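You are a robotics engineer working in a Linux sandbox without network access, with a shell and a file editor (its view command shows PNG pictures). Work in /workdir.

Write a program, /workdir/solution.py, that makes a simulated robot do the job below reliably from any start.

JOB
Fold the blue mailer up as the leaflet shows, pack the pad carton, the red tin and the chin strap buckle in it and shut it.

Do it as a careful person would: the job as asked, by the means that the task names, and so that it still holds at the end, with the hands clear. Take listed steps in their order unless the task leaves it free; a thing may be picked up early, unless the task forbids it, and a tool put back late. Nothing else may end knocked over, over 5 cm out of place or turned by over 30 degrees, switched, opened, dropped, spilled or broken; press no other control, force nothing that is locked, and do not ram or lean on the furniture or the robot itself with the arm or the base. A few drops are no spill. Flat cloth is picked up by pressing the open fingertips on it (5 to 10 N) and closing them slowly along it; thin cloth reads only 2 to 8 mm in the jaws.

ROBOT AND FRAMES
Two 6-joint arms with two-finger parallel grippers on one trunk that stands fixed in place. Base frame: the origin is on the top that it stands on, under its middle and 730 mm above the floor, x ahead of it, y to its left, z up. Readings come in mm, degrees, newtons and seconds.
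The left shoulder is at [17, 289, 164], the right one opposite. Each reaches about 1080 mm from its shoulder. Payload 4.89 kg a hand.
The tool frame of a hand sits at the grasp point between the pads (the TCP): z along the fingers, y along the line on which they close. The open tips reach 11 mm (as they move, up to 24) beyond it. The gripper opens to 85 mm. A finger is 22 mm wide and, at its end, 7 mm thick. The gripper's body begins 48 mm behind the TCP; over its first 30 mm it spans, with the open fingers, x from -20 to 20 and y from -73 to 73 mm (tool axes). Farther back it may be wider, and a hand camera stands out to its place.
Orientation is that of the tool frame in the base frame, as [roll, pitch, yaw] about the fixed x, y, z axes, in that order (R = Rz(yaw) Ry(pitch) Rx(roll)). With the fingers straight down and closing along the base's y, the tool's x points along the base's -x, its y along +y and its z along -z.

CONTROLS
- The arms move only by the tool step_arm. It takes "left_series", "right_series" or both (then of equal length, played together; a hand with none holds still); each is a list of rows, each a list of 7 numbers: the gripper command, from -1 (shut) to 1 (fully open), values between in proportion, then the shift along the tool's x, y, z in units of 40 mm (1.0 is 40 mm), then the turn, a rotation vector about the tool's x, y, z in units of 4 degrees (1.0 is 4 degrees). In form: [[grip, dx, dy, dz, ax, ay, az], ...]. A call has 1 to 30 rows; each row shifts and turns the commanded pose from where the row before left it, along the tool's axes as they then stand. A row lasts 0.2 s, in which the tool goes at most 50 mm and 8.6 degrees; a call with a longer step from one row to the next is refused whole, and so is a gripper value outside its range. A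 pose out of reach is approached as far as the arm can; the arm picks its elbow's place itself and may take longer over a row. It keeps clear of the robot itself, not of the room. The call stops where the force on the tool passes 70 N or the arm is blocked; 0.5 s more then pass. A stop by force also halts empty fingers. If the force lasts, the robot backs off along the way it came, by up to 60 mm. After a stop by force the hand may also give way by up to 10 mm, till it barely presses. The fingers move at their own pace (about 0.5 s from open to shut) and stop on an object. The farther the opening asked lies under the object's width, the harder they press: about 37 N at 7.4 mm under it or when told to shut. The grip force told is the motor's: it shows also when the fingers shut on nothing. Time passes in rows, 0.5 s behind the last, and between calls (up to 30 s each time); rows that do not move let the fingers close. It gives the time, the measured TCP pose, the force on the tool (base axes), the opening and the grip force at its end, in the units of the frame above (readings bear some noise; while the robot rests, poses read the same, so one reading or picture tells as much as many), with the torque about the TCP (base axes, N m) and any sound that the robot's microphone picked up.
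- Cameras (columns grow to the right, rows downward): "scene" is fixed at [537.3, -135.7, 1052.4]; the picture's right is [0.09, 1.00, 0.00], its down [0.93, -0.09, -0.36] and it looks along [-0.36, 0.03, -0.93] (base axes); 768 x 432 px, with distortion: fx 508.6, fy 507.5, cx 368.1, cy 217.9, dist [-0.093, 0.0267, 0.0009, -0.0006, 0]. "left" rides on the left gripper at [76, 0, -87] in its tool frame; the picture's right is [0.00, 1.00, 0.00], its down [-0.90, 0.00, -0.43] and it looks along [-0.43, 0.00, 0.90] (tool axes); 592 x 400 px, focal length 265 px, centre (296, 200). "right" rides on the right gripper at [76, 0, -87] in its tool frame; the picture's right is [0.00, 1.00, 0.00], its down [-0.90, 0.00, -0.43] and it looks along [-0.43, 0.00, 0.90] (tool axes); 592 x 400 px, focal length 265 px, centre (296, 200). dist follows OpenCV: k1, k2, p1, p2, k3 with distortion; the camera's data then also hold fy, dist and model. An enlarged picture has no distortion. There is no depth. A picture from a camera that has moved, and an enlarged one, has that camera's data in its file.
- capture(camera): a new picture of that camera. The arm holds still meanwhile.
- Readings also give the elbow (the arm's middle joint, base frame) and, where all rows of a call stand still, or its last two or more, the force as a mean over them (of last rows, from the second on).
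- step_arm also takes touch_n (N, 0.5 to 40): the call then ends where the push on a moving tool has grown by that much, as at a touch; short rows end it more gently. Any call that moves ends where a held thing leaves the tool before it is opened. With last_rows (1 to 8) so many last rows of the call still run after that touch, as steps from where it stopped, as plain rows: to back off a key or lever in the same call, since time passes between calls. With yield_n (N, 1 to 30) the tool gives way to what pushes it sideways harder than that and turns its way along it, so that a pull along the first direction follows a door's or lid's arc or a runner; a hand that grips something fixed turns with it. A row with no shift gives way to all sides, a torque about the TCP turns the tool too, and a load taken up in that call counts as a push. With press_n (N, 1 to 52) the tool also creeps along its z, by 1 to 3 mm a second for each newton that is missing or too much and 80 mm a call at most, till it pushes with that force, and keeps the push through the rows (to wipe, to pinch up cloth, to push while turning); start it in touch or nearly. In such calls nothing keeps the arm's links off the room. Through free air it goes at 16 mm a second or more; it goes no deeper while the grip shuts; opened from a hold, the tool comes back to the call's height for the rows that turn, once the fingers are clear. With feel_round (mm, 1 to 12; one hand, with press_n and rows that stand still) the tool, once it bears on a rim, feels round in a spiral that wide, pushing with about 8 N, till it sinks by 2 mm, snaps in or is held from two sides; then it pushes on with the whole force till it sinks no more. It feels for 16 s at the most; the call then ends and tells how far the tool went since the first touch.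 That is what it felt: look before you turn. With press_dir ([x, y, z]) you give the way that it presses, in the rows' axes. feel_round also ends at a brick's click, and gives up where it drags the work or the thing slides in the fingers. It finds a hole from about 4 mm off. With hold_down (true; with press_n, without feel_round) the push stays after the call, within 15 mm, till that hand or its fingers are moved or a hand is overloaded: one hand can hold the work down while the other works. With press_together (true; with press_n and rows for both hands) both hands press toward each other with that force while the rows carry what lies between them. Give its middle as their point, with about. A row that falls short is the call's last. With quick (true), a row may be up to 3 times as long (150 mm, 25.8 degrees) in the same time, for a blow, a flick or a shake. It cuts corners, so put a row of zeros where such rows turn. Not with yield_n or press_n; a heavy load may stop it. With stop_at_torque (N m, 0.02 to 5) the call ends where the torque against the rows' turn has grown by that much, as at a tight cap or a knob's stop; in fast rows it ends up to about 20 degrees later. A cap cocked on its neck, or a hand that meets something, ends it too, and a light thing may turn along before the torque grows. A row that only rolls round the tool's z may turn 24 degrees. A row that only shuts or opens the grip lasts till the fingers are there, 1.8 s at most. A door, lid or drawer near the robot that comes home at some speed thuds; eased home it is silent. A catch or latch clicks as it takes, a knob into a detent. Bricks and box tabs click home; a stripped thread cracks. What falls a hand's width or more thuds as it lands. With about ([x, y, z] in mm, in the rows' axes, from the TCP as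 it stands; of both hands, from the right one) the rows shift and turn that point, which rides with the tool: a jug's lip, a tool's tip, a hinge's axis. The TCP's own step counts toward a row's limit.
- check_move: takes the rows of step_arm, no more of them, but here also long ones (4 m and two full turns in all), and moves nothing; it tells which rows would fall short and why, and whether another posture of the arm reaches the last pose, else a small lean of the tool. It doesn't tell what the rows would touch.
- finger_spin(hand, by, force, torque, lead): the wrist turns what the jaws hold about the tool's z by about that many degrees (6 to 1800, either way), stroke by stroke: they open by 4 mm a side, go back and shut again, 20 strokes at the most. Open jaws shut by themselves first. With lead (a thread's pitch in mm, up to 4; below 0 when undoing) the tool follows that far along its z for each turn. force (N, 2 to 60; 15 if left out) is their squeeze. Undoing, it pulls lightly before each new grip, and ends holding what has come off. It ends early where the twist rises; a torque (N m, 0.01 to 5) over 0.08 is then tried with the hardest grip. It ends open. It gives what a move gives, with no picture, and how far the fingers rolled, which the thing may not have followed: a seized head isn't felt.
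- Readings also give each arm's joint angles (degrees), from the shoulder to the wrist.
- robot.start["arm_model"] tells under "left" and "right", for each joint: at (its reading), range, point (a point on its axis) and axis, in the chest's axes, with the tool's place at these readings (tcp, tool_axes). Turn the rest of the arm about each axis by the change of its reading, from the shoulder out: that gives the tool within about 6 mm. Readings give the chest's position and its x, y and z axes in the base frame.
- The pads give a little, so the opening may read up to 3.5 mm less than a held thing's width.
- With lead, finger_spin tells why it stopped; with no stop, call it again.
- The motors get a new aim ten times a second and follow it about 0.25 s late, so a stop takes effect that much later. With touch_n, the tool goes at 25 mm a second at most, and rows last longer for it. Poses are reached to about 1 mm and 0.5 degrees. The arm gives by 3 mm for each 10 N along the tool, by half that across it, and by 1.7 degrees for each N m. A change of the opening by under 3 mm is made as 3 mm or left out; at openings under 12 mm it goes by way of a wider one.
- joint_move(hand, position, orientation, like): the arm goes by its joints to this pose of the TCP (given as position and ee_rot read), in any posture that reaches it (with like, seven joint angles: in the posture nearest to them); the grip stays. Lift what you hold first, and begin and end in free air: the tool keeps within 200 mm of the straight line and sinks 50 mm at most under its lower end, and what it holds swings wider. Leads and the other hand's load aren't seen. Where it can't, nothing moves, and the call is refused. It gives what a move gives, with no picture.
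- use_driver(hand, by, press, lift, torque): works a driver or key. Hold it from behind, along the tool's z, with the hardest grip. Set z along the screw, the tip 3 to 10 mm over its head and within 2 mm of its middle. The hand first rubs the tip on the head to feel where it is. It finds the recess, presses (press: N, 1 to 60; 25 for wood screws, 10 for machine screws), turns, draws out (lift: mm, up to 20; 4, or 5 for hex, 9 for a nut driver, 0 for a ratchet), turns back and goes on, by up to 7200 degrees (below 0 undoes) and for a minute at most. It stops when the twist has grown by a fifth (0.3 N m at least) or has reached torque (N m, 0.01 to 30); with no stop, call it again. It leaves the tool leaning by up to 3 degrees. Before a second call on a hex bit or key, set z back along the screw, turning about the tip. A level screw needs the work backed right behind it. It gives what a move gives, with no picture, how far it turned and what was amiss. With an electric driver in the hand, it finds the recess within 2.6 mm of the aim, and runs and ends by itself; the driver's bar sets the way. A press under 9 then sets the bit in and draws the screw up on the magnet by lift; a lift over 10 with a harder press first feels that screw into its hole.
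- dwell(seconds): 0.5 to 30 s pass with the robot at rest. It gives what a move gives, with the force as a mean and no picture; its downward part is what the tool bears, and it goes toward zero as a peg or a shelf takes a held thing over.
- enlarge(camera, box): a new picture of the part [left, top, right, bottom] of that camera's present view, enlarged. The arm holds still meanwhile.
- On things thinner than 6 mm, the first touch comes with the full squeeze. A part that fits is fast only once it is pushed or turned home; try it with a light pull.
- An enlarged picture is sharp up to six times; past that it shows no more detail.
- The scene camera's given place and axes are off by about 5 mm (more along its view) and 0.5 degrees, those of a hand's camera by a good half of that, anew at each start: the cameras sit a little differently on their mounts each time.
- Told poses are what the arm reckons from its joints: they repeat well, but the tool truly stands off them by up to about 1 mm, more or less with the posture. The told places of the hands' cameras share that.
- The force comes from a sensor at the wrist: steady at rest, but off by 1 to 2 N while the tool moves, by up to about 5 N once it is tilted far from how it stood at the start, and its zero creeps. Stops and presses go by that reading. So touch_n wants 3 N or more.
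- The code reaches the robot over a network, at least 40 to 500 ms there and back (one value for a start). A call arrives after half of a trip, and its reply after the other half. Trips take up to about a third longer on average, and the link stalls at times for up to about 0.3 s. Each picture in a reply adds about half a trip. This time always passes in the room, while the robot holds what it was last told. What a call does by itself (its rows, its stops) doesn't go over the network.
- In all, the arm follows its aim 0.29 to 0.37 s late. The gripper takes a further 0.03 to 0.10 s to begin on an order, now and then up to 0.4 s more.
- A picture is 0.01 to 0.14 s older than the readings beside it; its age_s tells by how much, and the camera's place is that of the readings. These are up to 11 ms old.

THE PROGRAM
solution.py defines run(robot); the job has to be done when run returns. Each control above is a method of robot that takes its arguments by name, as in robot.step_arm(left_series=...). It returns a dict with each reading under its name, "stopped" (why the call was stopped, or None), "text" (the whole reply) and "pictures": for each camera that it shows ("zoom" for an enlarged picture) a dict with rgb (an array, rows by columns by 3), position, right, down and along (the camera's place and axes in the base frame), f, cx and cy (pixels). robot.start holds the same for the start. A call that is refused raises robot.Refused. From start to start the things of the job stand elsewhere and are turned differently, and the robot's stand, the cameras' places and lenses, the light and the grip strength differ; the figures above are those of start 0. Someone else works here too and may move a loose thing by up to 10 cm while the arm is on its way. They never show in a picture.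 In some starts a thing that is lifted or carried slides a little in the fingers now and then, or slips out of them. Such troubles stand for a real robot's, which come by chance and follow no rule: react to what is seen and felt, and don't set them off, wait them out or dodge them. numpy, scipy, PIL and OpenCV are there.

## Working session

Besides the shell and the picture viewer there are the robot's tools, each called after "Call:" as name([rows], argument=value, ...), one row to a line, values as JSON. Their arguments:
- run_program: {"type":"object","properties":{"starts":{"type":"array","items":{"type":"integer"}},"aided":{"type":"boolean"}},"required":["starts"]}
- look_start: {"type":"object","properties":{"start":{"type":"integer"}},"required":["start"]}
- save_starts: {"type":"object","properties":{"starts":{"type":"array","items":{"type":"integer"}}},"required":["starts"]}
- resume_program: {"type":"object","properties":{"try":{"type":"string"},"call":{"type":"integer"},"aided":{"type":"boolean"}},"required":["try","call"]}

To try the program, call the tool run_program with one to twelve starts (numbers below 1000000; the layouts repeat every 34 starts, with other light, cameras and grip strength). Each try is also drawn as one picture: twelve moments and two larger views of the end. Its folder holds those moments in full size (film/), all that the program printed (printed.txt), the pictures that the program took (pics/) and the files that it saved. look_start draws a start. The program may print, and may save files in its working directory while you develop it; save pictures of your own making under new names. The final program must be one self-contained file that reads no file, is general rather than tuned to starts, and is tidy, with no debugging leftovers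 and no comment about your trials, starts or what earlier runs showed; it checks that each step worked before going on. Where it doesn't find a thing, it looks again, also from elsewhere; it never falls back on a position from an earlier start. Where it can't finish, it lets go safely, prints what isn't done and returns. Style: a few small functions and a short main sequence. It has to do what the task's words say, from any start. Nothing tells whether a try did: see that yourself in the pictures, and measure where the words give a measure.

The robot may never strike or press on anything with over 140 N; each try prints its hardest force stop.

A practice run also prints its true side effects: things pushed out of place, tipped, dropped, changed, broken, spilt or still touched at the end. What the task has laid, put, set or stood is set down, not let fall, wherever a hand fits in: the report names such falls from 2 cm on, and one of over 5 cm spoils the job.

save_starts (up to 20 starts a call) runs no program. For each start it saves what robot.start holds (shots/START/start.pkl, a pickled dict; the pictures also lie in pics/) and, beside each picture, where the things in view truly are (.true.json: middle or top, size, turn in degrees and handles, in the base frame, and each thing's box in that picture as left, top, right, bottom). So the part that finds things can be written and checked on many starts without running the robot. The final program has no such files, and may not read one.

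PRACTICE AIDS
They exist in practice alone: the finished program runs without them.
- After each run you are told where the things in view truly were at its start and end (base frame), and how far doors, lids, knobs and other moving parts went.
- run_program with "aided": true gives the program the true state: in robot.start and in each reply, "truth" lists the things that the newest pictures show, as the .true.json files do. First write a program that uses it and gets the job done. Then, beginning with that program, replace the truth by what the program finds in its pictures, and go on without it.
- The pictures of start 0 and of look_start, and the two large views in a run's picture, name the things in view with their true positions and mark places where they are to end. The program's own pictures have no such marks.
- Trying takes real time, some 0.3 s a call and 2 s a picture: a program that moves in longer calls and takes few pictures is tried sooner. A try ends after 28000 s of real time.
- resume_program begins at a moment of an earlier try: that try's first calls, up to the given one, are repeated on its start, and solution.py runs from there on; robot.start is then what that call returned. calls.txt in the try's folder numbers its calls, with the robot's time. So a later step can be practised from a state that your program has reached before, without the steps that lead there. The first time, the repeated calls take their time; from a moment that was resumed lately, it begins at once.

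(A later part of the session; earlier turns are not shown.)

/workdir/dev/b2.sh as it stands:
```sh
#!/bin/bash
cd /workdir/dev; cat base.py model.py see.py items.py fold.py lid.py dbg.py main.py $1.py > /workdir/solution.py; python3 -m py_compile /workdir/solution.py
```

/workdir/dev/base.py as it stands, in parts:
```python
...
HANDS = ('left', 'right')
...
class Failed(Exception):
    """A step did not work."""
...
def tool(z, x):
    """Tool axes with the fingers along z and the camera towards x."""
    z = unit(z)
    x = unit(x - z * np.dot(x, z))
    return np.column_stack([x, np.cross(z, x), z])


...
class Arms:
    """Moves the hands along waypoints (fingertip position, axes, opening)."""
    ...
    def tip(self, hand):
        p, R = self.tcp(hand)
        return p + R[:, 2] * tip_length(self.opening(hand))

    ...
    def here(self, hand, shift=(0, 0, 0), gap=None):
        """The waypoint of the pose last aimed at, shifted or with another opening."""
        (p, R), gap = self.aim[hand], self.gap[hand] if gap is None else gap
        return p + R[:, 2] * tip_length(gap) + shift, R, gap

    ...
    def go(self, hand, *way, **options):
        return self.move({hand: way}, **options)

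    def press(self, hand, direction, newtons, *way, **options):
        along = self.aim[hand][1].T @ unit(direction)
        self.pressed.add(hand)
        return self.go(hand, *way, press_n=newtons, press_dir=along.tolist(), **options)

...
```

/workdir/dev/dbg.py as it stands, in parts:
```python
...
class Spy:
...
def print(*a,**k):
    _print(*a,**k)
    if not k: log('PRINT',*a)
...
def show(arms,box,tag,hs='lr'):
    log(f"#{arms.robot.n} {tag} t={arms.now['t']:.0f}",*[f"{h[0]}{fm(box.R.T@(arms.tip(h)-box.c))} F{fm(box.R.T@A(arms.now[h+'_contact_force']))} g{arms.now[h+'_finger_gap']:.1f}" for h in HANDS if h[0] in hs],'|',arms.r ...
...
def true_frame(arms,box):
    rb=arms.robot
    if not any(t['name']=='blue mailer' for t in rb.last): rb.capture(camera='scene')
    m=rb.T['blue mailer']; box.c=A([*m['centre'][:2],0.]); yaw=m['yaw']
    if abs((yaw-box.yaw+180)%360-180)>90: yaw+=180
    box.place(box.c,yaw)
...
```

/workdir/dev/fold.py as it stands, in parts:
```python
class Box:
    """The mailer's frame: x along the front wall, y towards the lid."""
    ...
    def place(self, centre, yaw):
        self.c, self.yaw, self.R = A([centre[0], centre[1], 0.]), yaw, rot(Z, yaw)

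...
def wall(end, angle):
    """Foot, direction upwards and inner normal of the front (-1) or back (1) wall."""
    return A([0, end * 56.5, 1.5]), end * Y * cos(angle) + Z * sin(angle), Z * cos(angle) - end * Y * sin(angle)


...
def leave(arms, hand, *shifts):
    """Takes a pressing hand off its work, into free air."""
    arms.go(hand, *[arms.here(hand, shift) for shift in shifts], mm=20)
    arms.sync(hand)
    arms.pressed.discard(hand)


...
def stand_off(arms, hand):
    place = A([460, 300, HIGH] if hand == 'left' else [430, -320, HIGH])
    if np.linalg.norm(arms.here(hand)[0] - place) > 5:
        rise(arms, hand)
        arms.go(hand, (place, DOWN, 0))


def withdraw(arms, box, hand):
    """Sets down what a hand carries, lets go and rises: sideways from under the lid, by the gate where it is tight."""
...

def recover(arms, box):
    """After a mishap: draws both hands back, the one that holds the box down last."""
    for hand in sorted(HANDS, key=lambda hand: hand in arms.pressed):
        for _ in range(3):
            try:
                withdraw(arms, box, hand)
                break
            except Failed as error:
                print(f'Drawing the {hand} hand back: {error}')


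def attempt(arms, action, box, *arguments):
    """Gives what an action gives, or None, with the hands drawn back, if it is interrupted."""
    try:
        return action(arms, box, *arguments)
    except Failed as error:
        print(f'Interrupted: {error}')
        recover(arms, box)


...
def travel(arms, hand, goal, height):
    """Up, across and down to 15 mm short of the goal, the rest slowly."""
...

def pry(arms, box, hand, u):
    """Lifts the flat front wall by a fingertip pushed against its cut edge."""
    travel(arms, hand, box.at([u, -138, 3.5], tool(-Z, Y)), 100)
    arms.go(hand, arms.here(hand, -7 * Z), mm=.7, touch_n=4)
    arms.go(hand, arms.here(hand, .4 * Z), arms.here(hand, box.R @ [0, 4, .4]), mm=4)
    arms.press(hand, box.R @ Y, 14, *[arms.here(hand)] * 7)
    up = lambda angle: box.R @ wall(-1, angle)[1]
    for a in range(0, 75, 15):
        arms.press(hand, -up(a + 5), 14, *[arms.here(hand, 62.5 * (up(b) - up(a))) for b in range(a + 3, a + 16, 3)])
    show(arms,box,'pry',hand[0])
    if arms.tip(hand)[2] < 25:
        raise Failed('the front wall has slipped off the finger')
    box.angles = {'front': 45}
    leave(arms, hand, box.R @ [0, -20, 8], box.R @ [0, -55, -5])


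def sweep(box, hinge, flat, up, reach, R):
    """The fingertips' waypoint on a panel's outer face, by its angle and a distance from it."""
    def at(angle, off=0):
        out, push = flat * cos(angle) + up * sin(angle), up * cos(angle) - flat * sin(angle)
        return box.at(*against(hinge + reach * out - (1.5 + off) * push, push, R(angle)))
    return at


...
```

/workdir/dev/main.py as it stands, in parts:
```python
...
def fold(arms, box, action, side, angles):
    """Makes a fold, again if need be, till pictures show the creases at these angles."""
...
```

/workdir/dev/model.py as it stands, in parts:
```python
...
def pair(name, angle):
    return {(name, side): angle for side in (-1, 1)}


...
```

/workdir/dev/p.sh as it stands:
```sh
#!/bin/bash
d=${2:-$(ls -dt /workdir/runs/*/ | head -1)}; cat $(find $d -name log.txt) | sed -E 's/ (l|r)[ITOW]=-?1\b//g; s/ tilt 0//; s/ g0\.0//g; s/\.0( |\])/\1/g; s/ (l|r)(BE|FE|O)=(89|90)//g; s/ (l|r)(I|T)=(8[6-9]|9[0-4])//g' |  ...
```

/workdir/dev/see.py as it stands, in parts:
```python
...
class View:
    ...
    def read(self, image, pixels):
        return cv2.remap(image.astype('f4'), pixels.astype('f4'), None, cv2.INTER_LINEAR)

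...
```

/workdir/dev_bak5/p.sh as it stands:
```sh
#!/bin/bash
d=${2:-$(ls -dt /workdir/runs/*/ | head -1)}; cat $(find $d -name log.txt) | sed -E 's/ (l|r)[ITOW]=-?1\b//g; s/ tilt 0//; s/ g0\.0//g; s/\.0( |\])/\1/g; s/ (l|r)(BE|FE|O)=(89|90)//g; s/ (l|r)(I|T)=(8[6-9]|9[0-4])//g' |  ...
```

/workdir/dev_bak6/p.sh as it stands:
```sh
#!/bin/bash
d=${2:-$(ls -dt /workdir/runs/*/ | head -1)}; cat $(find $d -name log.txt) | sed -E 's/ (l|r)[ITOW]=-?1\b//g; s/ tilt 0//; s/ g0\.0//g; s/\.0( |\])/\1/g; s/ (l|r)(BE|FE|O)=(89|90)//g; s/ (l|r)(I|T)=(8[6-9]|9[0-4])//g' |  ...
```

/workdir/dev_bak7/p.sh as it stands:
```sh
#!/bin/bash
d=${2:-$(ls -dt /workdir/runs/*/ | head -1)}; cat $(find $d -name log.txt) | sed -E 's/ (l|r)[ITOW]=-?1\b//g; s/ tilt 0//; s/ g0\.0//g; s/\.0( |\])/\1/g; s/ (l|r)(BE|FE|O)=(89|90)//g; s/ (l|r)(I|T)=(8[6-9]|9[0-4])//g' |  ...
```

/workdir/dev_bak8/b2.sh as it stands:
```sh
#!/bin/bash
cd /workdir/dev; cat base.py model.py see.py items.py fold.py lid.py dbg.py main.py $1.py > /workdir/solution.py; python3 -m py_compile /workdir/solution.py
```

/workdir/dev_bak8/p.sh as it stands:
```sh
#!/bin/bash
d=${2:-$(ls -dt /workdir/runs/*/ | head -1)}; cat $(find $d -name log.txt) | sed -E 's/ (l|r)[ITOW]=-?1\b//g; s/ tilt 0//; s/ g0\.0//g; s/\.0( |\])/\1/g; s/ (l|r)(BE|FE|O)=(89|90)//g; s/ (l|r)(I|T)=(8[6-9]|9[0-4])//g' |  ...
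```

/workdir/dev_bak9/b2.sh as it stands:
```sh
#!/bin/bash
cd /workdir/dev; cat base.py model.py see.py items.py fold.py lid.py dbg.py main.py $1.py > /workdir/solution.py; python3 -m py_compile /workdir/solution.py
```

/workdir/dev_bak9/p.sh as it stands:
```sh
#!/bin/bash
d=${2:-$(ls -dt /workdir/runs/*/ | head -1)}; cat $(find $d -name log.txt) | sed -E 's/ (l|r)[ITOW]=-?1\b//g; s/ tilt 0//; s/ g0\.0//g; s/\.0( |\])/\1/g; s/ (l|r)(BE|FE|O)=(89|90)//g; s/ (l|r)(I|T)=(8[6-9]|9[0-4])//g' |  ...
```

```bash
cd /workdir; for r in 059_start129 064_start221 065_start221 067_start303 068_start310; do echo "--- $r"; grep -E -B4 -A2 "Drawing" runs/$r/log.txt 2>/dev/null | cut -c1-230 | head -24; [ -f runs/$r/log.txt ] || cat runs/$r/printed.txt; done; cat dev/final.py
```

```text
--- 059_start129
Interrupted: stopped in row 3 (left hand): the force on the tool passed its limit at 70 N (the readings are from after the stop); the commanded pose is now the measured one
Drawing the left hand back: stopped in row 5 (left hand): the arm was blocked (upper arm on something outside); the commanded pose is now the measured one
The mailer is folded, packed and shut.
--- 064_start221
  STOP 125 stopped in row 24 (left hand): the force on the tool passed its limit at 70 N (the readings are from after the stop); the commanded pose is 
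PRINT Interrupted: stopped in row 24 (left hand): the force on the tool passed its limit at 70 N (the readings are from after the stop); the commanded pose is now the measured one
  MOVED 128 blue mailer [326.0, -47.0, 2.0] -63.0 -> [323.0, -52.0, 43.0] -63.0 31
  STOP 128 stopped in row 7 (right hand): the arm was blocked (upper arm on something outside); the commanded pose is now the measured one
PRINT Drawing the right hand back: stopped in row 7 (right hand): the arm was blocked (upper arm on something outside); the commanded pose is now the measured one
  STOP 129 stopped in row 5 (right hand): the arm was blocked (upper arm on something outside); the commanded pose is now the measured one
  NOTE 129 right hand out of reach, approached as far as the arm can: row 5 (row 5: joint 2 at its end (1 is at the shoulder); short by 18.0 mm and 0.0 degrees)
PRINT Drawing the right hand back: stopped in row 5 (right hand): the arm was blocked (upper arm on something outside); the commanded pose is now the measured one
  STOP 130 stopped in row 5 (right hand): the arm was blocked (upper arm on something outside); the commanded pose is now the measured one
  NOTE 130 right hand out of reach, approached as far as the arm can: row 4 (row 4: joint 2, 3 at its end (1 is at the shoulder); short by 5.0 mm and 0.0 degrees)
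PRINT Drawing the right hand back: stopped in row 5 (right hand): the arm was blocked (upper arm on something outside); the commanded pose is now the measured one
  MOVED 131 blue mailer [324.0, -52.0, 44.0] -63.0 -> [328.0, -45.0, 2.0] -65.0 0
#135 CHECK r t=350 mv 33.9 0.81/259 err [0.2 -1.0] -0.6 back=80:38/71 be=-22:12/14 be=-25:9/14 | M[328.0 -45.0 2.0] -65.0 tilt 0 B=80 F=78 rBE=-23 rFE=-11 rW=22
--- 065_start221
   mv 3 l t=331 [279.3  -3.5 248.9] [179.9   0.  107.2] F [-0.2  0.7 -1. ] q [ 46.3  -3.7   0.  104.4 100.8  90.1 -26.5] el [ 36.  435.  588.1] g 14.8
  MOVED 4 blue mailer [326.0, -48.0, 2.0] -63.0 -> [327.0, -51.0, 46.0] -65.0 33
  STOP 4 stopped in row 7 (right hand): the arm was blocked (upper arm on something outside); the commanded pose is now the measured one
   mv 4 r t=333 [ 523.  -204.9  -86.6] [ 48.  -20.7 -93.9] F [ 2.3  6.4 -0.4] q [  0.4 103.9   0.   23.8  -3.1  73.1 -77.2] el [ 472.9 -410.3   62. ] g 14.8
PRINT Drawing the right hand back: stopped in row 7 (right hand): the arm was blocked (upper arm on something outside); the commanded pose is now the measured one
  STOP 5 stopped in row 5 (right hand): the arm was blocked (upper arm on something outside); the commanded pose is now the measured one
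  NOTE 5 right hand out of reach, approached as far as the arm can: row 5 (row 5: joint 2 at its end (1 is at the shoulder); short by 16.0 mm and 0.0 degrees)
   mv 5 r t=336 [ 532.5 -204.9  -75. ] [ 48.4 -20.7 -94. ] F [ 2.7  6.4 -0.9] q [  0.4 103.7   0.   21.7  -5.1  73.  -77.1] el [ 472.9 -410.2   62.8] g 30.0
PRINT Drawing the right hand back: stopped in row 5 (right hand): the arm was blocked (upper arm on something outside); the commanded pose is now the measured one
  STOP 6 stopped in row 5 (right hand): the arm was blocked (upper arm on something outside); the commanded pose is now the measured one
  NOTE 6 right hand out of reach, approached as far as the arm can: row 5 (row 5: joint 2 at its end (1 is at the shoulder); short by 18.0 mm and 0.0 degrees)
   mv 6 r t=339 [ 544.3 -205.5  -62.6] [ 49.1 -20.8 -94.2] F [ 2.7  6.1 -0.4] q [  0.4 103.9   0.   18.3  -7.5  73.  -77. ] el [ 472.1 -410.    61.9] g 44.8
PRINT Drawing the right hand back: stopped in row 5 (right hand): the arm was blocked (upper arm on something outside); the commanded pose is now the measured one
--- 067_start303
  MOVED 362 pad carton [336.0, -95.0, 12.0] -145.0 -> [340.0, -147.0, 27.0] -172.0 16
  MOVED 362 red tin [300.0, 11.0, 12.0] 38.0 -> [344.0, -70.0, 48.0] 8.0 16
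  MOVED 362 chin strap buckle [297.0, -44.0, 11.0] -147.0 -> [317.0, -109.0, 35.0] -173.0 16
  STOP 362 stopped in row 5 (left hand): the force on the tool passed its limit at 80 N (the readings are from after the stop); the commanded pose is n
PRINT Drawing the right hand back: stopped in row 5 (left hand): the force on the tool passed its limit at 80 N (the readings are from after the stop); the commanded pose is now the measured one
  MOVED 363 blue mailer [338.0, -89.0, 32.0] -83.0 -> [352.0, -105.0, 41.0] -86.0 19
  MOVED 363 pad carton [340.0, -147.0, 27.0] -172.0 -> [352.0, -164.0, 33.0] -176.0 19
  MOVED 363 red tin [344.0, -70.0, 48.0] 8.0 -> [359.0, -88.0, 58.0] 5.0 19
  MOVED 363 chin strap buckle [317.0, -109.0, 35.0] -173.0 -> [330.0, -124.0, 42.0] -176.0 19
  STOP 363 stopped in row 3 (left hand): the force on the tool passed its limit at 90 N (the readings are from after the stop); the commanded pose is n
PRINT Drawing the right hand back: stopped in row 3 (left hand): the force on the tool passed its limit at 90 N (the readings are from after the stop); the commanded pose is now the measured one
  MOVED 364 blue mailer [352.0, -105.0, 41.0] -86.0 -> [362.0, -121.0, 51.0] -90.0 23
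  MOVED 364 pad carton [352.0, -164.0, 33.0] -176.0 -> [357.0, -179.0, 40.0] 178.0 23
--- 068_start310
INJECT 165 tilt_side 1 M[317.0 -49.0 91.0] -73.0 tilt 61 B=77 F=86 lBE=85 lFE=84 rBE=83 rFE=84 rO=55
PRINT Interrupted: injected
  MOVED 166 blue mailer [317.0, -49.0, 91.0] -73.0 -> [324.0, -43.0, 2.0] -79.0 0
  NOTE 166 left hand out of reach, approached as far as the arm can: row 6 (row 6: the arm would meet the other arm; short by 11.0 mm and 0.0 degrees)
PRINT Drawing the left hand back: a pose is out of reach
  NOTE 167 left hand out of reach, approached as far as the arm can: row 4 (row 4: the arm would meet the other arm; short by 18.0 mm and 0.0 degrees)
PRINT Drawing the left hand back: a pose is out of reach
  NOTE 168 left hand out of reach, approached as far as the arm can: row 4 (row 4: the arm would meet the other arm; short by 18.0 mm and 0.0 degrees)
PRINT Drawing the left hand back: a pose is out of reach
#172 CHECK r t=428 mv 32.2 0.82/172 err [0.9 1.3] -0.1 front=85:0.95:0.00 back=76:0.81:0.00 fe=90:1.00:0.22 be=90:1.00:0.17 o=90:0.53:0.93 r=90:1.00:0.00 i=90:1.00:0.00 | M[324.0 -43.0 2.0] -79.0 tilt 0 B=76 F=85 rBE=83 rFE=84 rI=
#174 CHECK r t=432 mv 31.6 0.84/200 err [1.0 0.8] -0.1 front=85:0.96:0.00 back=76:0.88:0.00 fe=90:1.00:0.20 be=90:1.00:0.11 o=90:0.53:0.96 r=90:1.00:0.29 i=90:1.00:0.00 | M[324.0 -43.0 2.0] -79.0 tilt 0 B=76 rBE=83 rFE=84 rI=1 rT=
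"""builds the final solution.py without any development helpers"""
import re,py_compile
D='/workdir/dev/'
HEAD='''"""Folds the mailer as its leaflet shows, packs the three items and shuts it.

Lengths are in mm, angles in degrees. The box is tracked by fitting a model of its panels to the hand
cameras' pictures; every fold and every packed item is confirmed in a picture before the next step.
"""
'''
parts=[('base','Moving the arms'),('model','The model of the mailer'),('see','Seeing'),('fold','Folding'),('items','Handling the items'),('lid','Shutting the lid'),('main','The job')]
out=HEAD
for name,title in parts:
    s=open(D+name+'.py').read()
    s=re.sub(r'; (show|state|log)\(arms,box.*','',s)
    s=re.sub(r'(?m)^ *(show|state|log|lookinfo)\(.*\n','',s).replace('    robot=Spy(robot)\n','').strip('\n')+'\n'
    mark=f'# ---- {title}\n\n'
    out+=s.replace('def unit(',mark+'def unit(') if name=='base' else '\n\n'+mark+s
assert not re.search(r'\b(show|log|lookinfo|Spy|state)\(|truth',out)
open('/workdir/solution.py','w').write(out); py_compile.compile('/workdir/solution.py',doraise=True)
print(out.count('\n'),'lines')
```

```bash
cd /workdir; cp -r dev dev_bak10; python3 - <<'EOF'
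p='dev/fold.py'; s=open(p).read()
old=s[s.index('def pry('):s.index('def sweep(')]
new='''def pry(arms, box, hand, u):
    """Lifts the flat front wall by a fingertip pushed against its cut edge, whose height is felt on the card."""
    at, up = lambda v, z: box.at([u, v, z], tool(-Z, Y)), lambda angle: box.R @ wall(-1, angle)[1]
    travel(arms, hand, at(-100, 6.5), 100)
    arms.go(hand, at(-100, -.5), mm=.7, touch_n=4); show(arms,box,'card',hand[0])
    low = arms.tip(hand)[2] - 2.4
    arms.go(hand, at(-100, 8), at(-138, 8), mm=15)
    arms.go(hand, at(-138, low), at(-138, low), at(-134, low), mm=4); show(arms,box,'low',hand[0])
    arms.press(hand, box.R @ Y, 14, *[arms.here(hand)] * 7); show(arms,box,'edge',hand[0])
    for a in range(0, 75, 15):
        arms.press(hand, -up(a + 5), 14, *[arms.here(hand, 62.5 * (up(b) - up(a))) for b in range(a + 3, a + 16, 3)])
        show(arms,box,'pry',hand[0])
        if np.linalg.norm(arms.tip(hand) - at(-56.5, 1.5)[0]) < 52:
            raise Failed('the front wall has slipped off the finger')
    box.angles = {'front': 45}
    leave(arms, hand, box.R @ [0, -20, 8], box.R @ [0, -55, -5])


'''
s=s.replace(old,new)
old=s[s.index('def recover('):s.index('def attempt(')]
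new='''def recover(arms, box):
    """After a mishap: draws both hands back, the one that holds the box down last; then one that the other hindered."""
    for hand in sorted(HANDS, key=lambda hand: hand in arms.pressed) * 2:
        for _ in range(2):
            try:
                withdraw(arms, box, hand)
                stand_off(arms, hand)
                break
            except Failed as error:
                print(f'Drawing the {hand} hand back: {error}')


'''
s=s.replace(old,new)
open(p,'w').write(s)
EOF
cat > dev/e23.py <<'EOF'

def raise_back(*a):
    raise SystemExit
_run=run
def run(robot):
    try: _run(robot)
    except SystemExit: pass
EOF
cat > dev/e24.py <<'EOF'

def run(robot):
    robot=Spy(robot); arms=Arms(robot); arms.gap={h:0 for h in HANDS}; box=Box(); box.place((0,0),99); true_frame(arms,box)
    box.edge=400; arms.pressed={'left','right'}
    recover(arms,box); show(arms,box,'recovered')
    fold(arms,box,raise_front,-1,{'front': 84, **pair('front ear', -9)}); show(arms,box,'done')
EOF
dev/b2.sh e24
```

```text
(no output)
```

Call:
resume_program(try="079_start424", call=65, aided=true)

```text
start 424: the program ran to its end; ended at 240 s after 41 calls; force stops 0; side effects: none; picture: runs/081_start424/film.png
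truly, at the start (base frame, mm): blue mailer middle [265.0, -80.0, 2.0], turned 99.0 degrees; pad carton middle [193.0, -385.0, 9.0], turned -26.0 degrees; blue mailer inside top [261.0, -81.0, 3.0], turned 99.0 degrees; red tin middle [280.0, 229.0, 9.0], turned -5.0 degrees; chin strap buckle middle [89.0, 91.0, 8.0], turned -135.0 degrees; vice screw bar middle [430.0, 378.0, 216.0], turned to -0.0 degrees (shut 0.0, open 200.0); blue mailer right front ear middle [332.0, 48.0, 2.0], turned to -0.0 degrees (shut 90.0, open 0.0); vice jaw middle [430.0, 452.0, 240.0], slid to -0.0 (shut 0.0, open 80.0); blue mailer front wall middle [352.0, -66.0, 2.0], turned to 0.0 degrees (shut 90.0, open 0.0); blue mailer right outer wall middle [245.0, 44.0, 2.0], turned to -0.0 degrees (shut 90.0, open 0.0); blue mailer right wall top middle [240.0, 78.0, 2.0], turned to 0.0 degrees (shut 90.0, open 0.0); blue mailer right inner wall middle [234.0, 112.0, 2.0], turned to 0.0 degrees (shut 90.0, open 0.0); blue mailer left front ear middle [369.0, -179.0, 2.0], turned to -0.0 degrees (shut 90.0, open 0.0)
truly, at the end (base frame, mm): blue mailer middle [262.0, -83.0, 2.0], turned 97.0 degrees; pad carton middle [193.0, -385.0, 9.0], turned -26.0 degrees; blue mailer inside top [258.0, -84.0, 3.0], turned 97.0 degrees; red tin middle [247.0, 261.0, 9.0], turned -6.0 degrees; chin strap buckle middle [26.0, 160.0, 8.0], turned 133.0 degrees; vice screw bar middle [430.0, 378.0, 216.0], turned to -0.0 degrees (shut 0.0, open 200.0); vice jaw middle [430.0, 452.0, 240.0], slid to -0.0 (shut 0.0, open 80.0); blue mailer front wall middle [321.0, -76.0, 33.0], turned to 84.5 degrees (shut 90.0, open 0.0); blue mailer left front ear middle [339.0, -189.0, 31.0], turned to -10.3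 degrees (shut 90.0, open 0.0); blue mailer left outer wall middle [277.0, -207.0, 2.0], turned to 0.0 degrees (shut 90.0, open 0.0); blue mailer left back ear middle [190.0, -208.0, 2.0], turned to 0.0 degrees (shut 90.0, open 0.0); blue mailer back wall middle [175.0, -94.0, 2.0], turned to 0.0 degrees (shut 90.0, open 0.0); blue mailer left wall top middle [281.0, -242.0, 2.0], turned to -0.0 degrees (shut 90.0, open 0.0); blue mailer left inner wall middle [285.0, -276.0, 2.0], turned to -0.0 degrees (shut 90.0, open 0.0); blue mailer right front ear middle [312.0, 38.0, 31.0], turned to -10.3 degrees (shut 90.0, open 0.0); blue mailer left lid wing middle [101.0, -209.0, 2.0], turned to 0.0 degrees (shut 90.0, open 0.0)
truly, parts that move: vice screw bar turns from 0 (shut) to 200 (open) degrees: -0 at the start, -0 to -0 on the way, -0 at the end; blue mailer right front ear turns from 90 (shut) to 0 (open) degrees: -0 at the start, -24.6 to -0 on the way, -10.3 at the end; vice jaw slides from 0 (shut) to 80 (open) mm: -0 at the start, -0 to -0 on the way, -0 at the end; blue mailer front wall turns from 90 (shut) to 0 (open) degrees: 0 at the start, 0 to 145.4 on the way, 84.5 at the end; blue mailer right outer wall turns from 90 (shut) to 0 (open) degrees: -0 at the start, -0 to 0.1 on the way, 0.1 at the end; blue mailer right wall top turns from 90 (shut) to 0 (open) degrees: 0 at the start, 0 to 0 on the way, -0 at the end; blue mailer right inner wall turns from 90 (shut) to 0 (open) degrees: 0 at the start, 0 to 0 on the way, -0 at the end; blue mailer left front ear turns from 90 (shut) to 0 (open) degrees: -0 at the start, -24.6 to -0 on the way, -10.3 at the end
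```

```bash
cd /workdir; dev/p.sh 220
```

```text
#8 recovered t=167 l[344.4 -250.8 250.9] F[0 0.1 0.4] r[-262.1 -124.2 245.6] F[1.4 -0.1 0.1] | M[265 -81 2] 99 
#13 LOOK r t=180 mv 3.8 0.62/310 err [-1.4 1.2] 0.7 | M[265 -81 2] 99 
#16 card t=190 r[-26.7 -99.7 3] F[0.7 -0.6 0.3] | M[265 -81 2] 99 
#18 low t=193 r[-26.8 -134.7 0.4] F[1.4 -1.2 -0.2] | M[265 -81 2] 99 
#19 edge t=195 r[-26.9 -131.4 1.8] F[-0.1 -13.2 -0.6] | M[265 -81 2] 99 F=1
#20 pry t=197 r[-27.1 -128.9 17.3] F[0.3 -11.8 -2] | M[265 -81 2] 99 F=15
#21 pry t=198 r[-27.2 -122.3 33] F[0.6 -12.4 2] | M[265 -81 2] 99 F=31
#22 pry t=200 r[-27.2 -111 46.9] F[-0.1 -11.3 4.8] | M[265 -81 2] 99 F=47
#23 pry t=202 r[-27.2 -97 56.9] F[1.1 -8.7 9.5] | M[265 -81 2] 99 F=63
#24 pry t=203 r[-26.7 -79.7 62.5] F[-0.1 -6.1 10.1] | M[265 -82 2] 99 F=80
#41 CHECK r t=240 mv 8.7 0.80/259 err [-1.2 0.7] 0.3 front=85:0.94:0.00 | M[262 -83 2] 97 F=84 lFE=-10 rFE=-10
#41 done t=240 l[353.5 -245.7 252.4] F[0.3 0.1 -0.3] r[-58.2 20 250] F[1.5 -0.7 0.4] g85.1 | M[262 -83 2] 97 F=84 lFE=-10 rFE=-10
081_start424
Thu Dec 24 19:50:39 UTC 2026
```

```bash
cd /workdir; python3 dev/final.py; cp solution.py tmp/final_v4.py; diff tmp/final_v3.py solution.py
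```

```text
1371 lines
632,634c632,634
<     """After a mishap: draws both hands back, the one that holds the box down last."""
<     for hand in sorted(HANDS, key=lambda hand: hand in arms.pressed):
<         for _ in range(3):
---
>     """After a mishap: draws both hands back, the one that holds the box down last; then one that the other hindered."""
>     for hand in sorted(HANDS, key=lambda hand: hand in arms.pressed) * 2:
>         for _ in range(2):
636a637
>                 stand_off(arms, hand)
712,715c713,719
<     """Lifts the flat front wall by a fingertip pushed against its cut edge."""
<     travel(arms, hand, box.at([u, -138, 3.5], tool(-Z, Y)), 100)
<     arms.go(hand, arms.here(hand, -7 * Z), mm=.7, touch_n=4)
<     arms.go(hand, arms.here(hand, .4 * Z), arms.here(hand, box.R @ [0, 4, .4]), mm=4)
---
>     """Lifts the flat front wall by a fingertip pushed against its cut edge, whose height is felt on the card."""
>     at, up = lambda v, z: box.at([u, v, z], tool(-Z, Y)), lambda angle: box.R @ wall(-1, angle)[1]
>     travel(arms, hand, at(-100, 6.5), 100)
>     arms.go(hand, at(-100, -.5), mm=.7, touch_n=4)
>     low = arms.tip(hand)[2] - 2.4
>     arms.go(hand, at(-100, 8), at(-138, 8), mm=15)
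>     arms.go(hand, at(-138, low), at(-138, low), at(-134, low), mm=4)
717d720
<     up = lambda angle: box.R @ wall(-1, angle)[1]
720,721c723,724
<     if arms.tip(hand)[2] < 25:
<         raise Failed('the front wall has slipped off the finger')
---
>         if np.linalg.norm(arms.tip(hand) - at(-56.5, 1.5)[0]) < 52:
>             raise Failed('the front wall has slipped off the finger')
```

Call:
run_program(starts=[424,458,432,434,435,436,437,438,439,440,441,442])

```text
start 424: the program ran to its end; ended at 1013 s after 442 calls; force stops 0; side effects: none; picture: runs/082_start424/film.png
truly, at the start (base frame, mm): blue mailer middle [265.0, -80.0, 2.0], turned 99.0 degrees; pad carton middle [193.0, -385.0, 9.0], turned -26.0 degrees; blue mailer inside top [261.0, -81.0, 3.0], turned 99.0 degrees; red tin middle [280.0, 229.0, 9.0], turned -5.0 degrees; chin strap buckle middle [89.0, 91.0, 8.0], turned -135.0 degrees; vice screw bar middle [430.0, 378.0, 216.0], turned to -0.0 degrees (shut 0.0, open 200.0); blue mailer right front ear middle [332.0, 48.0, 2.0], turned to -0.0 degrees (shut 90.0, open 0.0); vice jaw middle [430.0, 452.0, 240.0], slid to -0.0 (shut 0.0, open 80.0); blue mailer front wall middle [352.0, -66.0, 2.0], turned to 0.0 degrees (shut 90.0, open 0.0); blue mailer right outer wall middle [245.0, 44.0, 2.0], turned to -0.0 degrees (shut 90.0, open 0.0); blue mailer right wall top middle [240.0, 78.0, 2.0], turned to 0.0 degrees (shut 90.0, open 0.0); blue mailer right inner wall middle [234.0, 112.0, 2.0], turned to 0.0 degrees (shut 90.0, open 0.0); blue mailer left front ear middle [369.0, -179.0, 2.0], turned to -0.0 degrees (shut 90.0, open 0.0)
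truly, at the end (base frame, mm): blue mailer middle [310.0, -50.0, 2.0], turned -76.0 degrees; pad carton middle [323.0, -101.0, 12.0], turned -161.0 degrees; blue mailer inside top [314.0, -49.0, 3.0], turned -76.0 degrees; red tin middle [318.0, 8.0, 12.0], turned 163.0 degrees; chin strap buckle middle [299.0, -41.0, 11.0], turned -165.0 degrees; vice screw bar middle [430.0, 378.0, 216.0], turned to -0.0 degrees (shut 0.0, open 200.0); vice jaw middle [430.0, 452.0, 240.0], slid to -0.0 (shut 0.0, open 80.0); blue mailer right wall top middle [332.0, -138.0, 65.0], turned to 87.7 degrees (shut 90.0, open 0.0); blue mailer right outer wall middle [332.0, -141.0, 33.0], turned to 89.6 degrees (shut 90.0, open 0.0); blue mailer right lid wing middle [331.0, -129.0, 39.0], turned to 90.4 degrees (shut 90.0, open 0.0); blue mailer right inner wall middle [331.0, -134.0, 34.0], turned to 91.7 degrees (shut 90.0, open 0.0); blue mailer right front ear middle [301.0, -145.0, 32.0], turned to 89.5 degrees (shut 90.0, open 0.0); blue mailer lid middle [311.0, -50.0, 62.0], turned to 91.5 degrees (shut 90.0, open 0.0); blue mailer left wall top middle [289.0, 37.0, 65.0], turned to 89.2 degrees (shut 90.0, open 0.0); blue mailer back wall middle [364.0, -37.0, 33.0], turned to 90.9 degrees (shut 90.0, open 0.0); blue mailer tuck flap middle [258.0, -63.0, 32.0], turned to 88.1 degrees (shut 90.0, open 0.0)
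truly, parts that move: vice screw bar turns from 0 (shut) to 200 (open) degrees: -0 at the start, -0 to -0 on the way, -0 at the end; blue mailer right front ear turns from 90 (shut) to 0 (open) degrees: -0 at the start, -24.4 to 143.7 on the way, 89.5 at the end; vice jaw slides from 0 (shut) to 80 (open) mm: -0 at the start, -0 to -0 on the way, -0 at the end; blue mailer front wall turns from 90 (shut) to 0 (open) degrees: 0 at the start, 0 to 145.3 on the way, 89.3 at the end; blue mailer right outer wall turns from 90 (shut) to 0 (open) degrees: -0 at the start, -0 to 90.4 on the way, 89.6 at the end; blue mailer right wall top turns from 90 (shut) to 0 (open) degrees: 0 at the start, 0 to 98.3 on the way, 87.7 at the end; blue mailer right inner wall turns from 90 (shut) to 0 (open) degrees: 0 at the start, 0 to 110.1 on the way, 91.7 at the end; blue mailer left front ear turns from 90 (shut) to 0 (open) degrees: -0 at the start, -24.4 to 144 on the way, 89.5 at the end
The mailer is folded, packed and shut.

start 458: the program ran to its end; ended at 1107 s after 428 calls; force stops 0; side effects: none; picture: runs/082_start458/film.png
truly, at the start (base frame, mm): blue mailer middle [265.0, -80.0, 2.0], turned 99.0 degrees; pad carton middle [193.0, -385.0, 9.0], turned -26.0 degrees; blue mailer inside top [261.0, -80.0, 3.0], turned 99.0 degrees; red tin middle [280.0, 229.0, 9.0], turned -5.0 degrees; chin strap buckle middle [89.0, 91.0, 8.0], turned -135.0 degrees; vice screw bar middle [430.0, 378.0, 216.0], turned to -0.0 degrees (shut 0.0, open 200.0); vice jaw middle [430.0, 453.0, 240.0], slid to -0.0 (shut 0.0, open 80.0); blue mailer right front ear middle [332.0, 48.0, 2.0], turned to -0.0 degrees (shut 90.0, open 0.0); blue mailer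 front wall middle [352.0, -66.0, 2.0], turned to 0.0 degrees (shut 90.0, open 0.0); blue mailer right wall top middle [240.0, 78.0, 2.0], turned to 0.0 degrees (shut 90.0, open 0.0); blue mailer right outer wall middle [245.0, 44.0, 2.0], turned to -0.0 degrees (shut 90.0, open 0.0); blue mailer right inner wall middle [234.0, 112.0, 2.0], turned to 0.0 degrees (shut 90.0, open 0.0); blue mailer left inner wall middle [297.0, -271.0, 2.0], turned to 0.0 degrees (shut 90.0, open 0.0)
truly, at the end (base frame, mm): blue mailer middle [308.0, -48.0, 2.0], turned -76.0 degrees; pad carton middle [321.0, -99.0, 12.0], turned 18.0 degrees; blue mailer inside top [312.0, -47.0, 3.0], turned -76.0 degrees; red tin middle [316.0, 12.0, 12.0], turned 168.0 degrees; chin strap buckle middle [299.0, -38.0, 11.0], turned 16.0 degrees; vice screw bar middle [430.0, 378.0, 216.0], turned to -0.0 degrees (shut 0.0, open 200.0); vice jaw middle [430.0, 453.0, 240.0], slid to -0.0 (shut 0.0, open 80.0); blue mailer right wall top middle [330.0, -136.0, 65.0], turned to 85.2 degrees (shut 90.0, open 0.0); blue mailer right outer wall middle [331.0, -139.0, 33.0], turned to 89.6 degrees (shut 90.0, open 0.0); blue mailer right lid wing middle [329.0, -128.0, 39.0], turned to 89.4 degrees (shut 90.0, open 0.0); blue mailer right inner wall middle [329.0, -132.0, 34.0], turned to 94.1 degrees (shut 90.0, open 0.0); blue mailer right front ear middle [299.0, -143.0, 32.0], turned to 89.5 degrees (shut 90.0, open 0.0); blue mailer lid middle [309.0, -48.0, 62.0], turned to 91.5 degrees (shut 90.0, open 0.0); blue mailer left wall top middle [287.0, 39.0, 65.0], turned to 86.4 degrees (shut 90.0, open 0.0); blue mailer back wall middle [362.0, -35.0, 33.0], turned to 90.9 degrees (shut 90.0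, open 0.0); blue mailer left outer wall middle [286.0, 42.0, 33.0], turned to 89.6 degrees (shut 90.0, open 0.0)
truly, parts that move: vice screw bar turns from 0 (shut) to 200 (open) degrees: -0 at the start, -0 to -0 on the way, -0 at the end; vice jaw slides from 0 (shut) to 80 (open) mm: -0 at the start, -0 to -0 on the way, -0 at the end; blue mailer right front ear turns from 90 (shut) to 0 (open) degrees: -0 at the start, -25.6 to 143.6 on the way, 89.5 at the end; blue mailer front wall turns from 90 (shut) to 0 (open) degrees: 0 at the start, 0 to 145.7 on the way, 89.3 at the end; blue mailer right wall top turns from 90 (shut) to 0 (open) degrees: 0 at the start, 0 to 98.9 on the way, 85.2 at the end; blue mailer right outer wall turns from 90 (shut) to 0 (open) degrees: -0 at the start, -0 to 90.4 on the way, 89.6 at the end; blue mailer right inner wall turns from 90 (shut) to 0 (open) degrees: 0 at the start, 0 to 109.4 on the way, 94.1 at the end; blue mailer left inner wall turns from 90 (shut) to 0 (open) degrees: 0 at the start, 0 to 106.9 on the way, 92.9 at the end
The mailer is folded, packed and shut.

start 432: the program ran to its end; ended at 969 s after 411 calls; force stops 0; side effects: none; picture: runs/082_start432/film.png
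truly, at the start (base frame, mm): blue mailer middle [262.0, -208.0, 2.0], turned 51.0 degrees; pad carton middle [286.0, -461.0, 9.0], turned 51.0 degrees; blue mailer inside top [259.0, -206.0, 3.0], turned 51.0 degrees; red tin middle [290.0, 193.0, 9.0], turned -86.0 degrees; chin strap buckle middle [234.0, 94.0, 8.0], turned -95.0 degrees; blue mailer right inner wall middle [385.0, -58.0, 2.0], turned to 0.0 degrees (shut 90.0, open 0.0); blue mailer right wall top middle [363.0, -85.0, 2.0], turned to 0.0 degrees (shut 90.0, open 0.0); blue mailer right outer wall middle [341.0, -112.0, 2.0], turned to -0.0 degrees (shut 90.0, open 0.0); blue mailer right front ear middle [402.0, -174.0, 2.0], turned to -0.0 degrees (shut 90.0, open 0.0); blue mailer right back ear middle [268.0, -65.0, 2.0], turned to 0.0 degrees (shut 90.0, open 0.0); blue mailer front wall middle [330.0, -264.0, 2.0], turned to 0.0 degrees (shut 90.0, open 0.0); blue mailer right lid wing middle [193.0, -16.0, 2.0], turned to 0.0 degrees (shut 90.0, open 0.0); vice screw bar middle [430.0, 378.0, 216.0], turned to -0.0 degrees (shut 0.0, open 200.0); blue mailer left front ear middle [257.0, -352.0, 2.0], turned to -0.0 degrees (shut 90.0, open 0.0); blue mailer back wall middle [194.0, -153.0, 2.0], turned to -0.0 degrees (shut 90.0, open 0.0)
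truly, at the end (base frame, mm): blue mailer middle [310.0, -48.0, 2.0], turned -76.0 degrees; pad carton middle [324.0, -98.0, 12.0], turned -162.0 degrees; blue mailer inside top [314.0, -47.0, 3.0], turned -76.0 degrees; red tin middle [316.0, 11.0, 12.0], turned 120.0 degrees; chin strap buckle middle [299.0, -40.0, 11.0], turned 16.0 degrees; vice screw bar middle [430.0, 378.0, 216.0], turned to -0.0 degrees (shut 0.0, open 200.0); blue mailer right wall top middle [333.0, -136.0, 65.0], turned to 85.7 degrees (shut 90.0, open 0.0); blue mailer right outer wall middle [334.0, -139.0, 33.0], turned to 89.6 degrees (shut 90.0, open 0.0); blue mailer right lid wing middle [332.0, -127.0, 39.0], turned to 90.4 degrees (shut 90.0, open 0.0); blue mailer right inner wall middle [332.0, -132.0, 34.0], turned to 93.6 degrees (shut 90.0, open 0.0); blue mailer right front ear middle [302.0, -143.0, 32.0], turned to 89.5 degrees (shut 90.0, open 0.0); blue mailer lid middle [311.0, -48.0, 62.0], turned to 91.5 degrees (shut 90.0, open 0.0); blue mailer left wall top middle [288.0, 39.0, 65.0], turned to 88.9 degrees (shut 90.0, open 0.0); blue mailer back wall middle [365.0, -34.0, 33.0], turned to 90.9 degrees (shut 90.0, open 0.0); blue mailer left outer wall middle [287.0, 42.0, 33.0], turned to 89.6 degrees (shut 90.0, open 0.0); blue mailer tuck flap middle [258.0, -62.0, 32.0], turned to 88.1 degrees (shut 90.0, open 0.0)
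truly, parts that move: blue mailer right inner wall turns from 90 (shut) to 0 (open) degrees: 0 at the start, 0 to 109.5 on the way, 93.6 at the end; blue mailer right wall top turns from 90 (shut) to 0 (open) degrees: 0 at the start, 0 to 98.6 on the way, 85.7 at the end; blue mailer right outer wall turns from 90 (shut) to 0 (open) degrees: -0 at the start, -0 to 90.4 on the way, 89.6 at the end; blue mailer right front ear turns from 90 (shut) to 0 (open) degrees: -0 at the start, -27.5 to 145.3 on the way, 89.5 at the end; blue mailer right back ear turns from 90 (shut) to 0 (open) degrees: 0 at the start, -44.6 to 145.4 on the way, 89.5 at the end; blue mailer front wall turns from 90 (shut) to 0 (open) degrees: 0 at the start, 0 to 146.4 on the way, 89.3 at the end; blue mailer right lid wing turns from 90 (shut) to 0 (open) degrees: 0 at the start, -0.5 to 155.5 on the way, 90.4 at the end; vice screw bar turns from 0 (shut) to 200 (open) degrees: -0 at the start, -0 to -0 on the way, -0 at the end
The mailer is folded, packed and shut.

start 434: the program ran to its end; ended at 1162 s after 425 calls; force stops 0; side effects: none; picture: runs/082_start434/film.png
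truly, at the start (base frame, mm): blue mailer middle [228.0, 17.0, 2.0], turned 119.0 degrees; pad carton middle [113.0, -259.0, 9.0], turned -159.0 degrees; blue mailer inside top [225.0, 15.0, 3.0], turned 119.0 degrees; red tin middle [191.0, 293.0, 9.0], turned 167.0 degrees; chin strap buckle middle [306.0, 219.0, 8.0], turned -142.0 degrees; vice screw bar middle [380.0, 528.0, 216.0], turned to -0.0 degrees (shut 0.0, open 200.0); vice jaw middle [380.0, 603.0, 240.0], slid to -0.0 (shut 0.0, open 80.0); sanding block middle [710.0, 728.0, 185.0], turned -6.0 degrees; blue mailer left front ear middle [359.0, -42.0, 2.0], turned to -0.0 degrees (shut 90.0, open 0.0); blue mailer left inner wall middle [322.0, -153.0, 2.0], turned to 0.0 degrees (shut 90.0, open 0.0); blue mailer left wall top middle [305.0, -123.0, 2.0], turned to 0.0 degrees (shut 90.0, open 0.0); blue mailer left outer wall middle [288.0, -92.0, 2.0], turned to -0.0 degrees (shut 90.0, open 0.0); blue mailer front wall middle [305.0, 59.0, 2.0], turned to 0.0 degrees (shut 90.0, open 0.0); left finishing bench drawer middle [671.0, 796.0, 48.0], slid to 0.0 (shut 0.0, open 415.0); blue mailer left back ear middle [207.0, -125.0, 2.0], turned to 0.0 degrees (shut 90.0, open 0.0)
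truly, at the end (base frame, mm): blue mailer middle [262.0, -50.0, 2.0], turned -76.0 degrees; pad carton middle [276.0, -99.0, 12.0], turned 20.0 degrees; blue mailer inside top [265.0, -49.0, 3.0], turned -76.0 degrees; red tin middle [268.0, 10.0, 12.0], turned 42.0 degrees; chin strap buckle middle [252.0, -41.0, 11.0], turned -165.0 degrees; vice screw bar middle [380.0, 528.0, 216.0], turned to -0.0 degrees (shut 0.0, open 200.0); vice jaw middle [380.0, 603.0, 240.0], slid to -0.0 (shut 0.0, open 80.0); blue mailer right wall top middle [284.0, -138.0, 65.0], turned to 87.2 degrees (shut 90.0, open 0.0); blue mailer right outer wall middle [285.0, -141.0, 33.0], turned to 89.6 degrees (shut 90.0, open 0.0); blue mailer right lid wing middle [283.0, -129.0, 39.0], turned to 90.9 degrees (shut 90.0, open 0.0); blue mailer right inner wall middle [283.0, -134.0, 34.0], turned to 92.2 degrees (shut 90.0, open 0.0); blue mailer right front ear middle [253.0, -145.0, 32.0], turned to 89.5 degrees (shut 90.0, open 0.0); blue mailer lid middle [262.0, -50.0, 62.0], turned to 91.5 degrees (shut 90.0, open 0.0); blue mailer back wall middle [316.0, -36.0, 33.0], turned to 90.9 degrees (shut 90.0, open 0.0); blue mailer left wall top middle [239.0, 37.0, 64.0], turned to 91.3 degrees (shut 90.0, open 0.0); blue mailer tuck flap middle [209.0, -64.0, 32.0], turned to 88.1 degrees (shut 90.0, open 0.0)
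truly, parts that move: vice screw bar turns from 0 (shut) to 200 (open) degrees: -0 at the start, -0 to -0 on the way, -0 at the end; vice jaw slides from 0 (shut) to 80 (open) mm: -0 at the start, -0 to -0 on the way, -0 at the end; blue mailer left front ear turns from 90 (shut) to 0 (open) degrees: -0 at the start, -20.5 to 144.6 on the way, 89.5 at the end; blue mailer left inner wall turns from 90 (shut) to 0 (open) degrees: 0 at the start, 0 to 106.1 on the way, 88 at the end; blue mailer left wall top turns from 90 (shut) to 0 (open) degrees: 0 at the start, -0.8 to 99.5 on the way, 91.3 at the end; blue mailer left outer wall turns from 90 (shut) to 0 (open) degrees: -0 at the start, -0 to 90.4 on the way, 89.6 at the end; blue mailer front wall turns from 90 (shut) to 0 (open) degrees: 0 at the start, 0 to 143.9 on the way, 89.4 at the end; left finishing bench drawer slides from 0 (shut) to 415 (open) mm: 0 at the start, 0 to 0 on the way, 0 at the end
The mailer is folded, packed and shut.

start 435: the program ran to its end; ended at 1101 s after 421 calls; force stops 0; side effects: none; picture: runs/082_start435/film.png
truly, at the start (base frame, mm): blue mailer middle [246.0, -157.0, 2.0], turned 55.0 degrees; pad carton middle [273.0, -511.0, 9.0], turned -122.0 degrees; blue mailer inside top [242.0, -155.0, 3.0], turned 55.0 degrees; red tin middle [198.0, 167.0, 9.0], turned 121.0 degrees; chin strap buckle middle [104.0, 205.0, 8.0], turned -42.0 degrees; blue mailer right inner wall middle [358.0, 2.0, 2.0], turned to 0.0 degrees (shut 90.0, open 0.0); blue mailer right front ear middle [383.0, -113.0, 2.0], turned to -0.0 degrees (shut 90.0, open 0.0); blue mailer right outer wall middle [318.0, -55.0, 2.0], turned to -0.0 degrees (shut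 90.0, open 0.0); vice screw bar middle [430.0, 378.0, 216.0], turned to -0.0 degrees (shut 0.0, open 200.0)
truly, at the end (base frame, mm): blue mailer middle [308.0, -50.0, 2.0], turned -76.0 degrees; pad carton middle [319.0, -103.0, 12.0], turned 16.0 degrees; blue mailer inside top [312.0, -49.0, 3.0], turned -76.0 degrees; red tin middle [317.0, 8.0, 12.0], turned -37.0 degrees; chin strap buckle middle [298.0, -41.0, 11.0], turned -167.0 degrees; vice screw bar middle [430.0, 378.0, 216.0], turned to -0.0 degrees (shut 0.0, open 200.0); vice jaw middle [430.0, 452.0, 240.0], slid to -0.0 (shut 0.0, open 80.0); blue mailer right wall top middle [330.0, -138.0, 65.0], turned to 86.6 degrees (shut 90.0, open 0.0); blue mailer right outer wall middle [331.0, -141.0, 33.0], turned to 89.6 degrees (shut 90.0, open 0.0); blue mailer right lid wing middle [329.0, -129.0, 39.0], turned to 91.1 degrees (shut 90.0, open 0.0); blue mailer right inner wall middle [329.0, -134.0, 34.0], turned to 92.7 degrees (shut 90.0, open 0.0); blue mailer right front ear middle [299.0, -145.0, 32.0], turned to 89.5 degrees (shut 90.0, open 0.0); blue mailer lid middle [309.0, -50.0, 62.0], turned to 91.5 degrees (shut 90.0, open 0.0); blue mailer back wall middle [363.0, -37.0, 33.0], turned to 90.9 degrees (shut 90.0, open 0.0); blue mailer left wall top middle [287.0, 37.0, 65.0], turned to 86.4 degrees (shut 90.0, open 0.0); blue mailer tuck flap middle [256.0, -63.0, 32.0], turned to 88.1 degrees (shut 90.0, open 0.0)
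truly, parts that move: blue mailer right inner wall turns from 90 (shut) to 0 (open) degrees: 0 at the start, 0 to 109.9 on the way, 92.7 at the end; blue mailer right front ear turns from 90 (shut) to 0 (open) degrees: -0 at the start, -27.7 to 145 on the way, 89.5 at the end; blue mailer right outer wall turns from 90 (shut) to 0 (open) degrees: -0 at the start, -0 to 90.4 on the way, 89.6 at the end; vice screw bar turns from 0 (shut) to 200 (open) degrees: -0 at the start, -0 to -0 on the way, -0 at the end; vice jaw slides from 0 (shut) to 80 (open) mm: -0 at the start, -0 to -0 on the way, -0 at the end; blue mailer front wall turns from 90 (shut) to 0 (open) degrees: 0 at the start, 0 to 146.4 on the way, 89.4 at the end; blue mailer left front ear turns from 90 (shut) to 0 (open) degrees: -0 at the start, -27.7 to 144.4 on the way, 89.5 at the end; blue mailer right back ear turns from 90 (shut) to 0 (open) degrees: 0 at the start, -44.2 to 145.7 on the way, 89.5 at the end
The mailer is folded, packed and shut.

start 436: the program ran to its end; ended at 968 s after 422 calls; force stops 0; side effects: none; picture: runs/082_start436/film.png
truly, at the start (base frame, mm): blue mailer middle [302.0, 55.0, 2.0], turned 84.0 degrees; pad carton middle [176.0, -262.0, 9.0], turned 109.0 degrees; blue mailer inside top [298.0, 56.0, 3.0], turned 84.0 degrees; red tin middle [313.0, 329.0, 9.0], turned 176.0 degrees; chin strap buckle middle [124.0, 272.0, 8.0], turned 122.0 degrees; vice screw bar middle [430.0, 528.0, 216.0], turned to -0.0 degrees (shut 0.0, open 200.0); vice jaw middle [430.0, 602.0, 240.0], slid to -0.0 (shut 0.0, open 80.0); blue mailer front wall middle [389.0, 46.0, 2.0], turned to -0.0 degrees (shut 90.0, open 0.0); blue mailer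 left front ear middle [375.0, -69.0, 2.0], turned to -0.0 degrees (shut 90.0, open 0.0); blue mailer right front ear middle [401.0, 160.0, 2.0], turned to -0.0 degrees (shut 90.0, open 0.0); blue mailer right inner wall middle [323.0, 248.0, 2.0], turned to 0.0 degrees (shut 90.0, open 0.0); blue mailer left outer wall middle [288.0, -69.0, 2.0], turned to -0.0 degrees (shut 90.0, open 0.0); blue mailer left wall top middle [284.0, -104.0, 2.0], turned to 0.0 degrees (shut 90.0, open 0.0); sanding block middle [760.0, 728.0, 185.0], turned -6.0 degrees; blue mailer right wall top middle [320.0, 214.0, 2.0], turned to 0.0 degrees (shut 90.0, open 0.0); blue mailer left inner wall middle [280.0, -138.0, 2.0], turned to 0.0 degrees (shut 90.0, open 0.0)
truly, at the end (base frame, mm): blue mailer middle [309.0, -50.0, 2.0], turned -76.0 degrees; pad carton middle [319.0, -101.0, 12.0], turned -164.0 degrees; blue mailer inside top [313.0, -49.0, 3.0], turned -76.0 degrees; red tin middle [319.0, 7.0, 12.0], turned 108.0 degrees; chin strap buckle middle [298.0, -41.0, 11.0], turned 15.0 degrees; vice screw bar middle [430.0, 528.0, 216.0], turned to -0.0 degrees (shut 0.0, open 200.0); blue mailer right wall top middle [330.0, -137.0, 65.0], turned to 86.1 degrees (shut 90.0, open 0.0); vice jaw middle [430.0, 602.0, 240.0], slid to -0.0 (shut 0.0, open 80.0); blue mailer right outer wall middle [331.0, -141.0, 33.0], turned to 89.6 degrees (shut 90.0, open 0.0); blue mailer right lid wing middle [329.0, -129.0, 39.0], turned to 90.3 degrees (shut 90.0, open 0.0); blue mailer right inner wall middle [329.0, -134.0, 34.0], turned to 93.3 degrees (shut 90.0, open 0.0); blue mailer right front ear middle [299.0, -145.0, 32.0], turned to 89.5 degrees (shut 90.0, open 0.0);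 blue mailer lid middle [309.0, -50.0, 62.0], turned to 91.5 degrees (shut 90.0, open 0.0); blue mailer left wall top middle [287.0, 38.0, 65.0], turned to 88.4 degrees (shut 90.0, open 0.0); blue mailer back wall middle [363.0, -36.0, 33.0], turned to 90.9 degrees (shut 90.0, open 0.0); blue mailer tuck flap middle [257.0, -63.0, 32.0], turned to 88.1 degrees (shut 90.0, open 0.0)
truly, parts that move: vice screw bar turns from 0 (shut) to 200 (open) degrees: -0 at the start, -0 to -0 on the way, -0 at the end; vice jaw slides from 0 (shut) to 80 (open) mm: -0 at the start, -0 to -0 on the way, -0 at the end; blue mailer front wall turns from 90 (shut) to 0 (open) degrees: -0 at the start, -0 to 146.2 on the way, 89.4 at the end; blue mailer left front ear turns from 90 (shut) to 0 (open) degrees: -0 at the start, -27.1 to 145.2 on the way, 89.5 at the end; blue mailer right front ear turns from 90 (shut) to 0 (open) degrees: -0 at the start, -27.1 to 142.8 on the way, 89.5 at the end; blue mailer right inner wall turns from 90 (shut) to 0 (open) degrees: 0 at the start, 0 to 110 on the way, 93.3 at the end; blue mailer left outer wall turns from 90 (shut) to 0 (open) degrees: -0 at the start, -0 to 90.4 on the way, 89.6 at the end; blue mailer left wall top turns from 90 (shut) to 0 (open) degrees: 0 at the start, -0.8 to 99.5 on the way, 88.4 at the end
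The mailer is folded, packed and shut.

start 437: the program ran to its end; ended at 1131 s after 434 calls; force stops 0; side effects: none; picture: runs/082_start437/film.png
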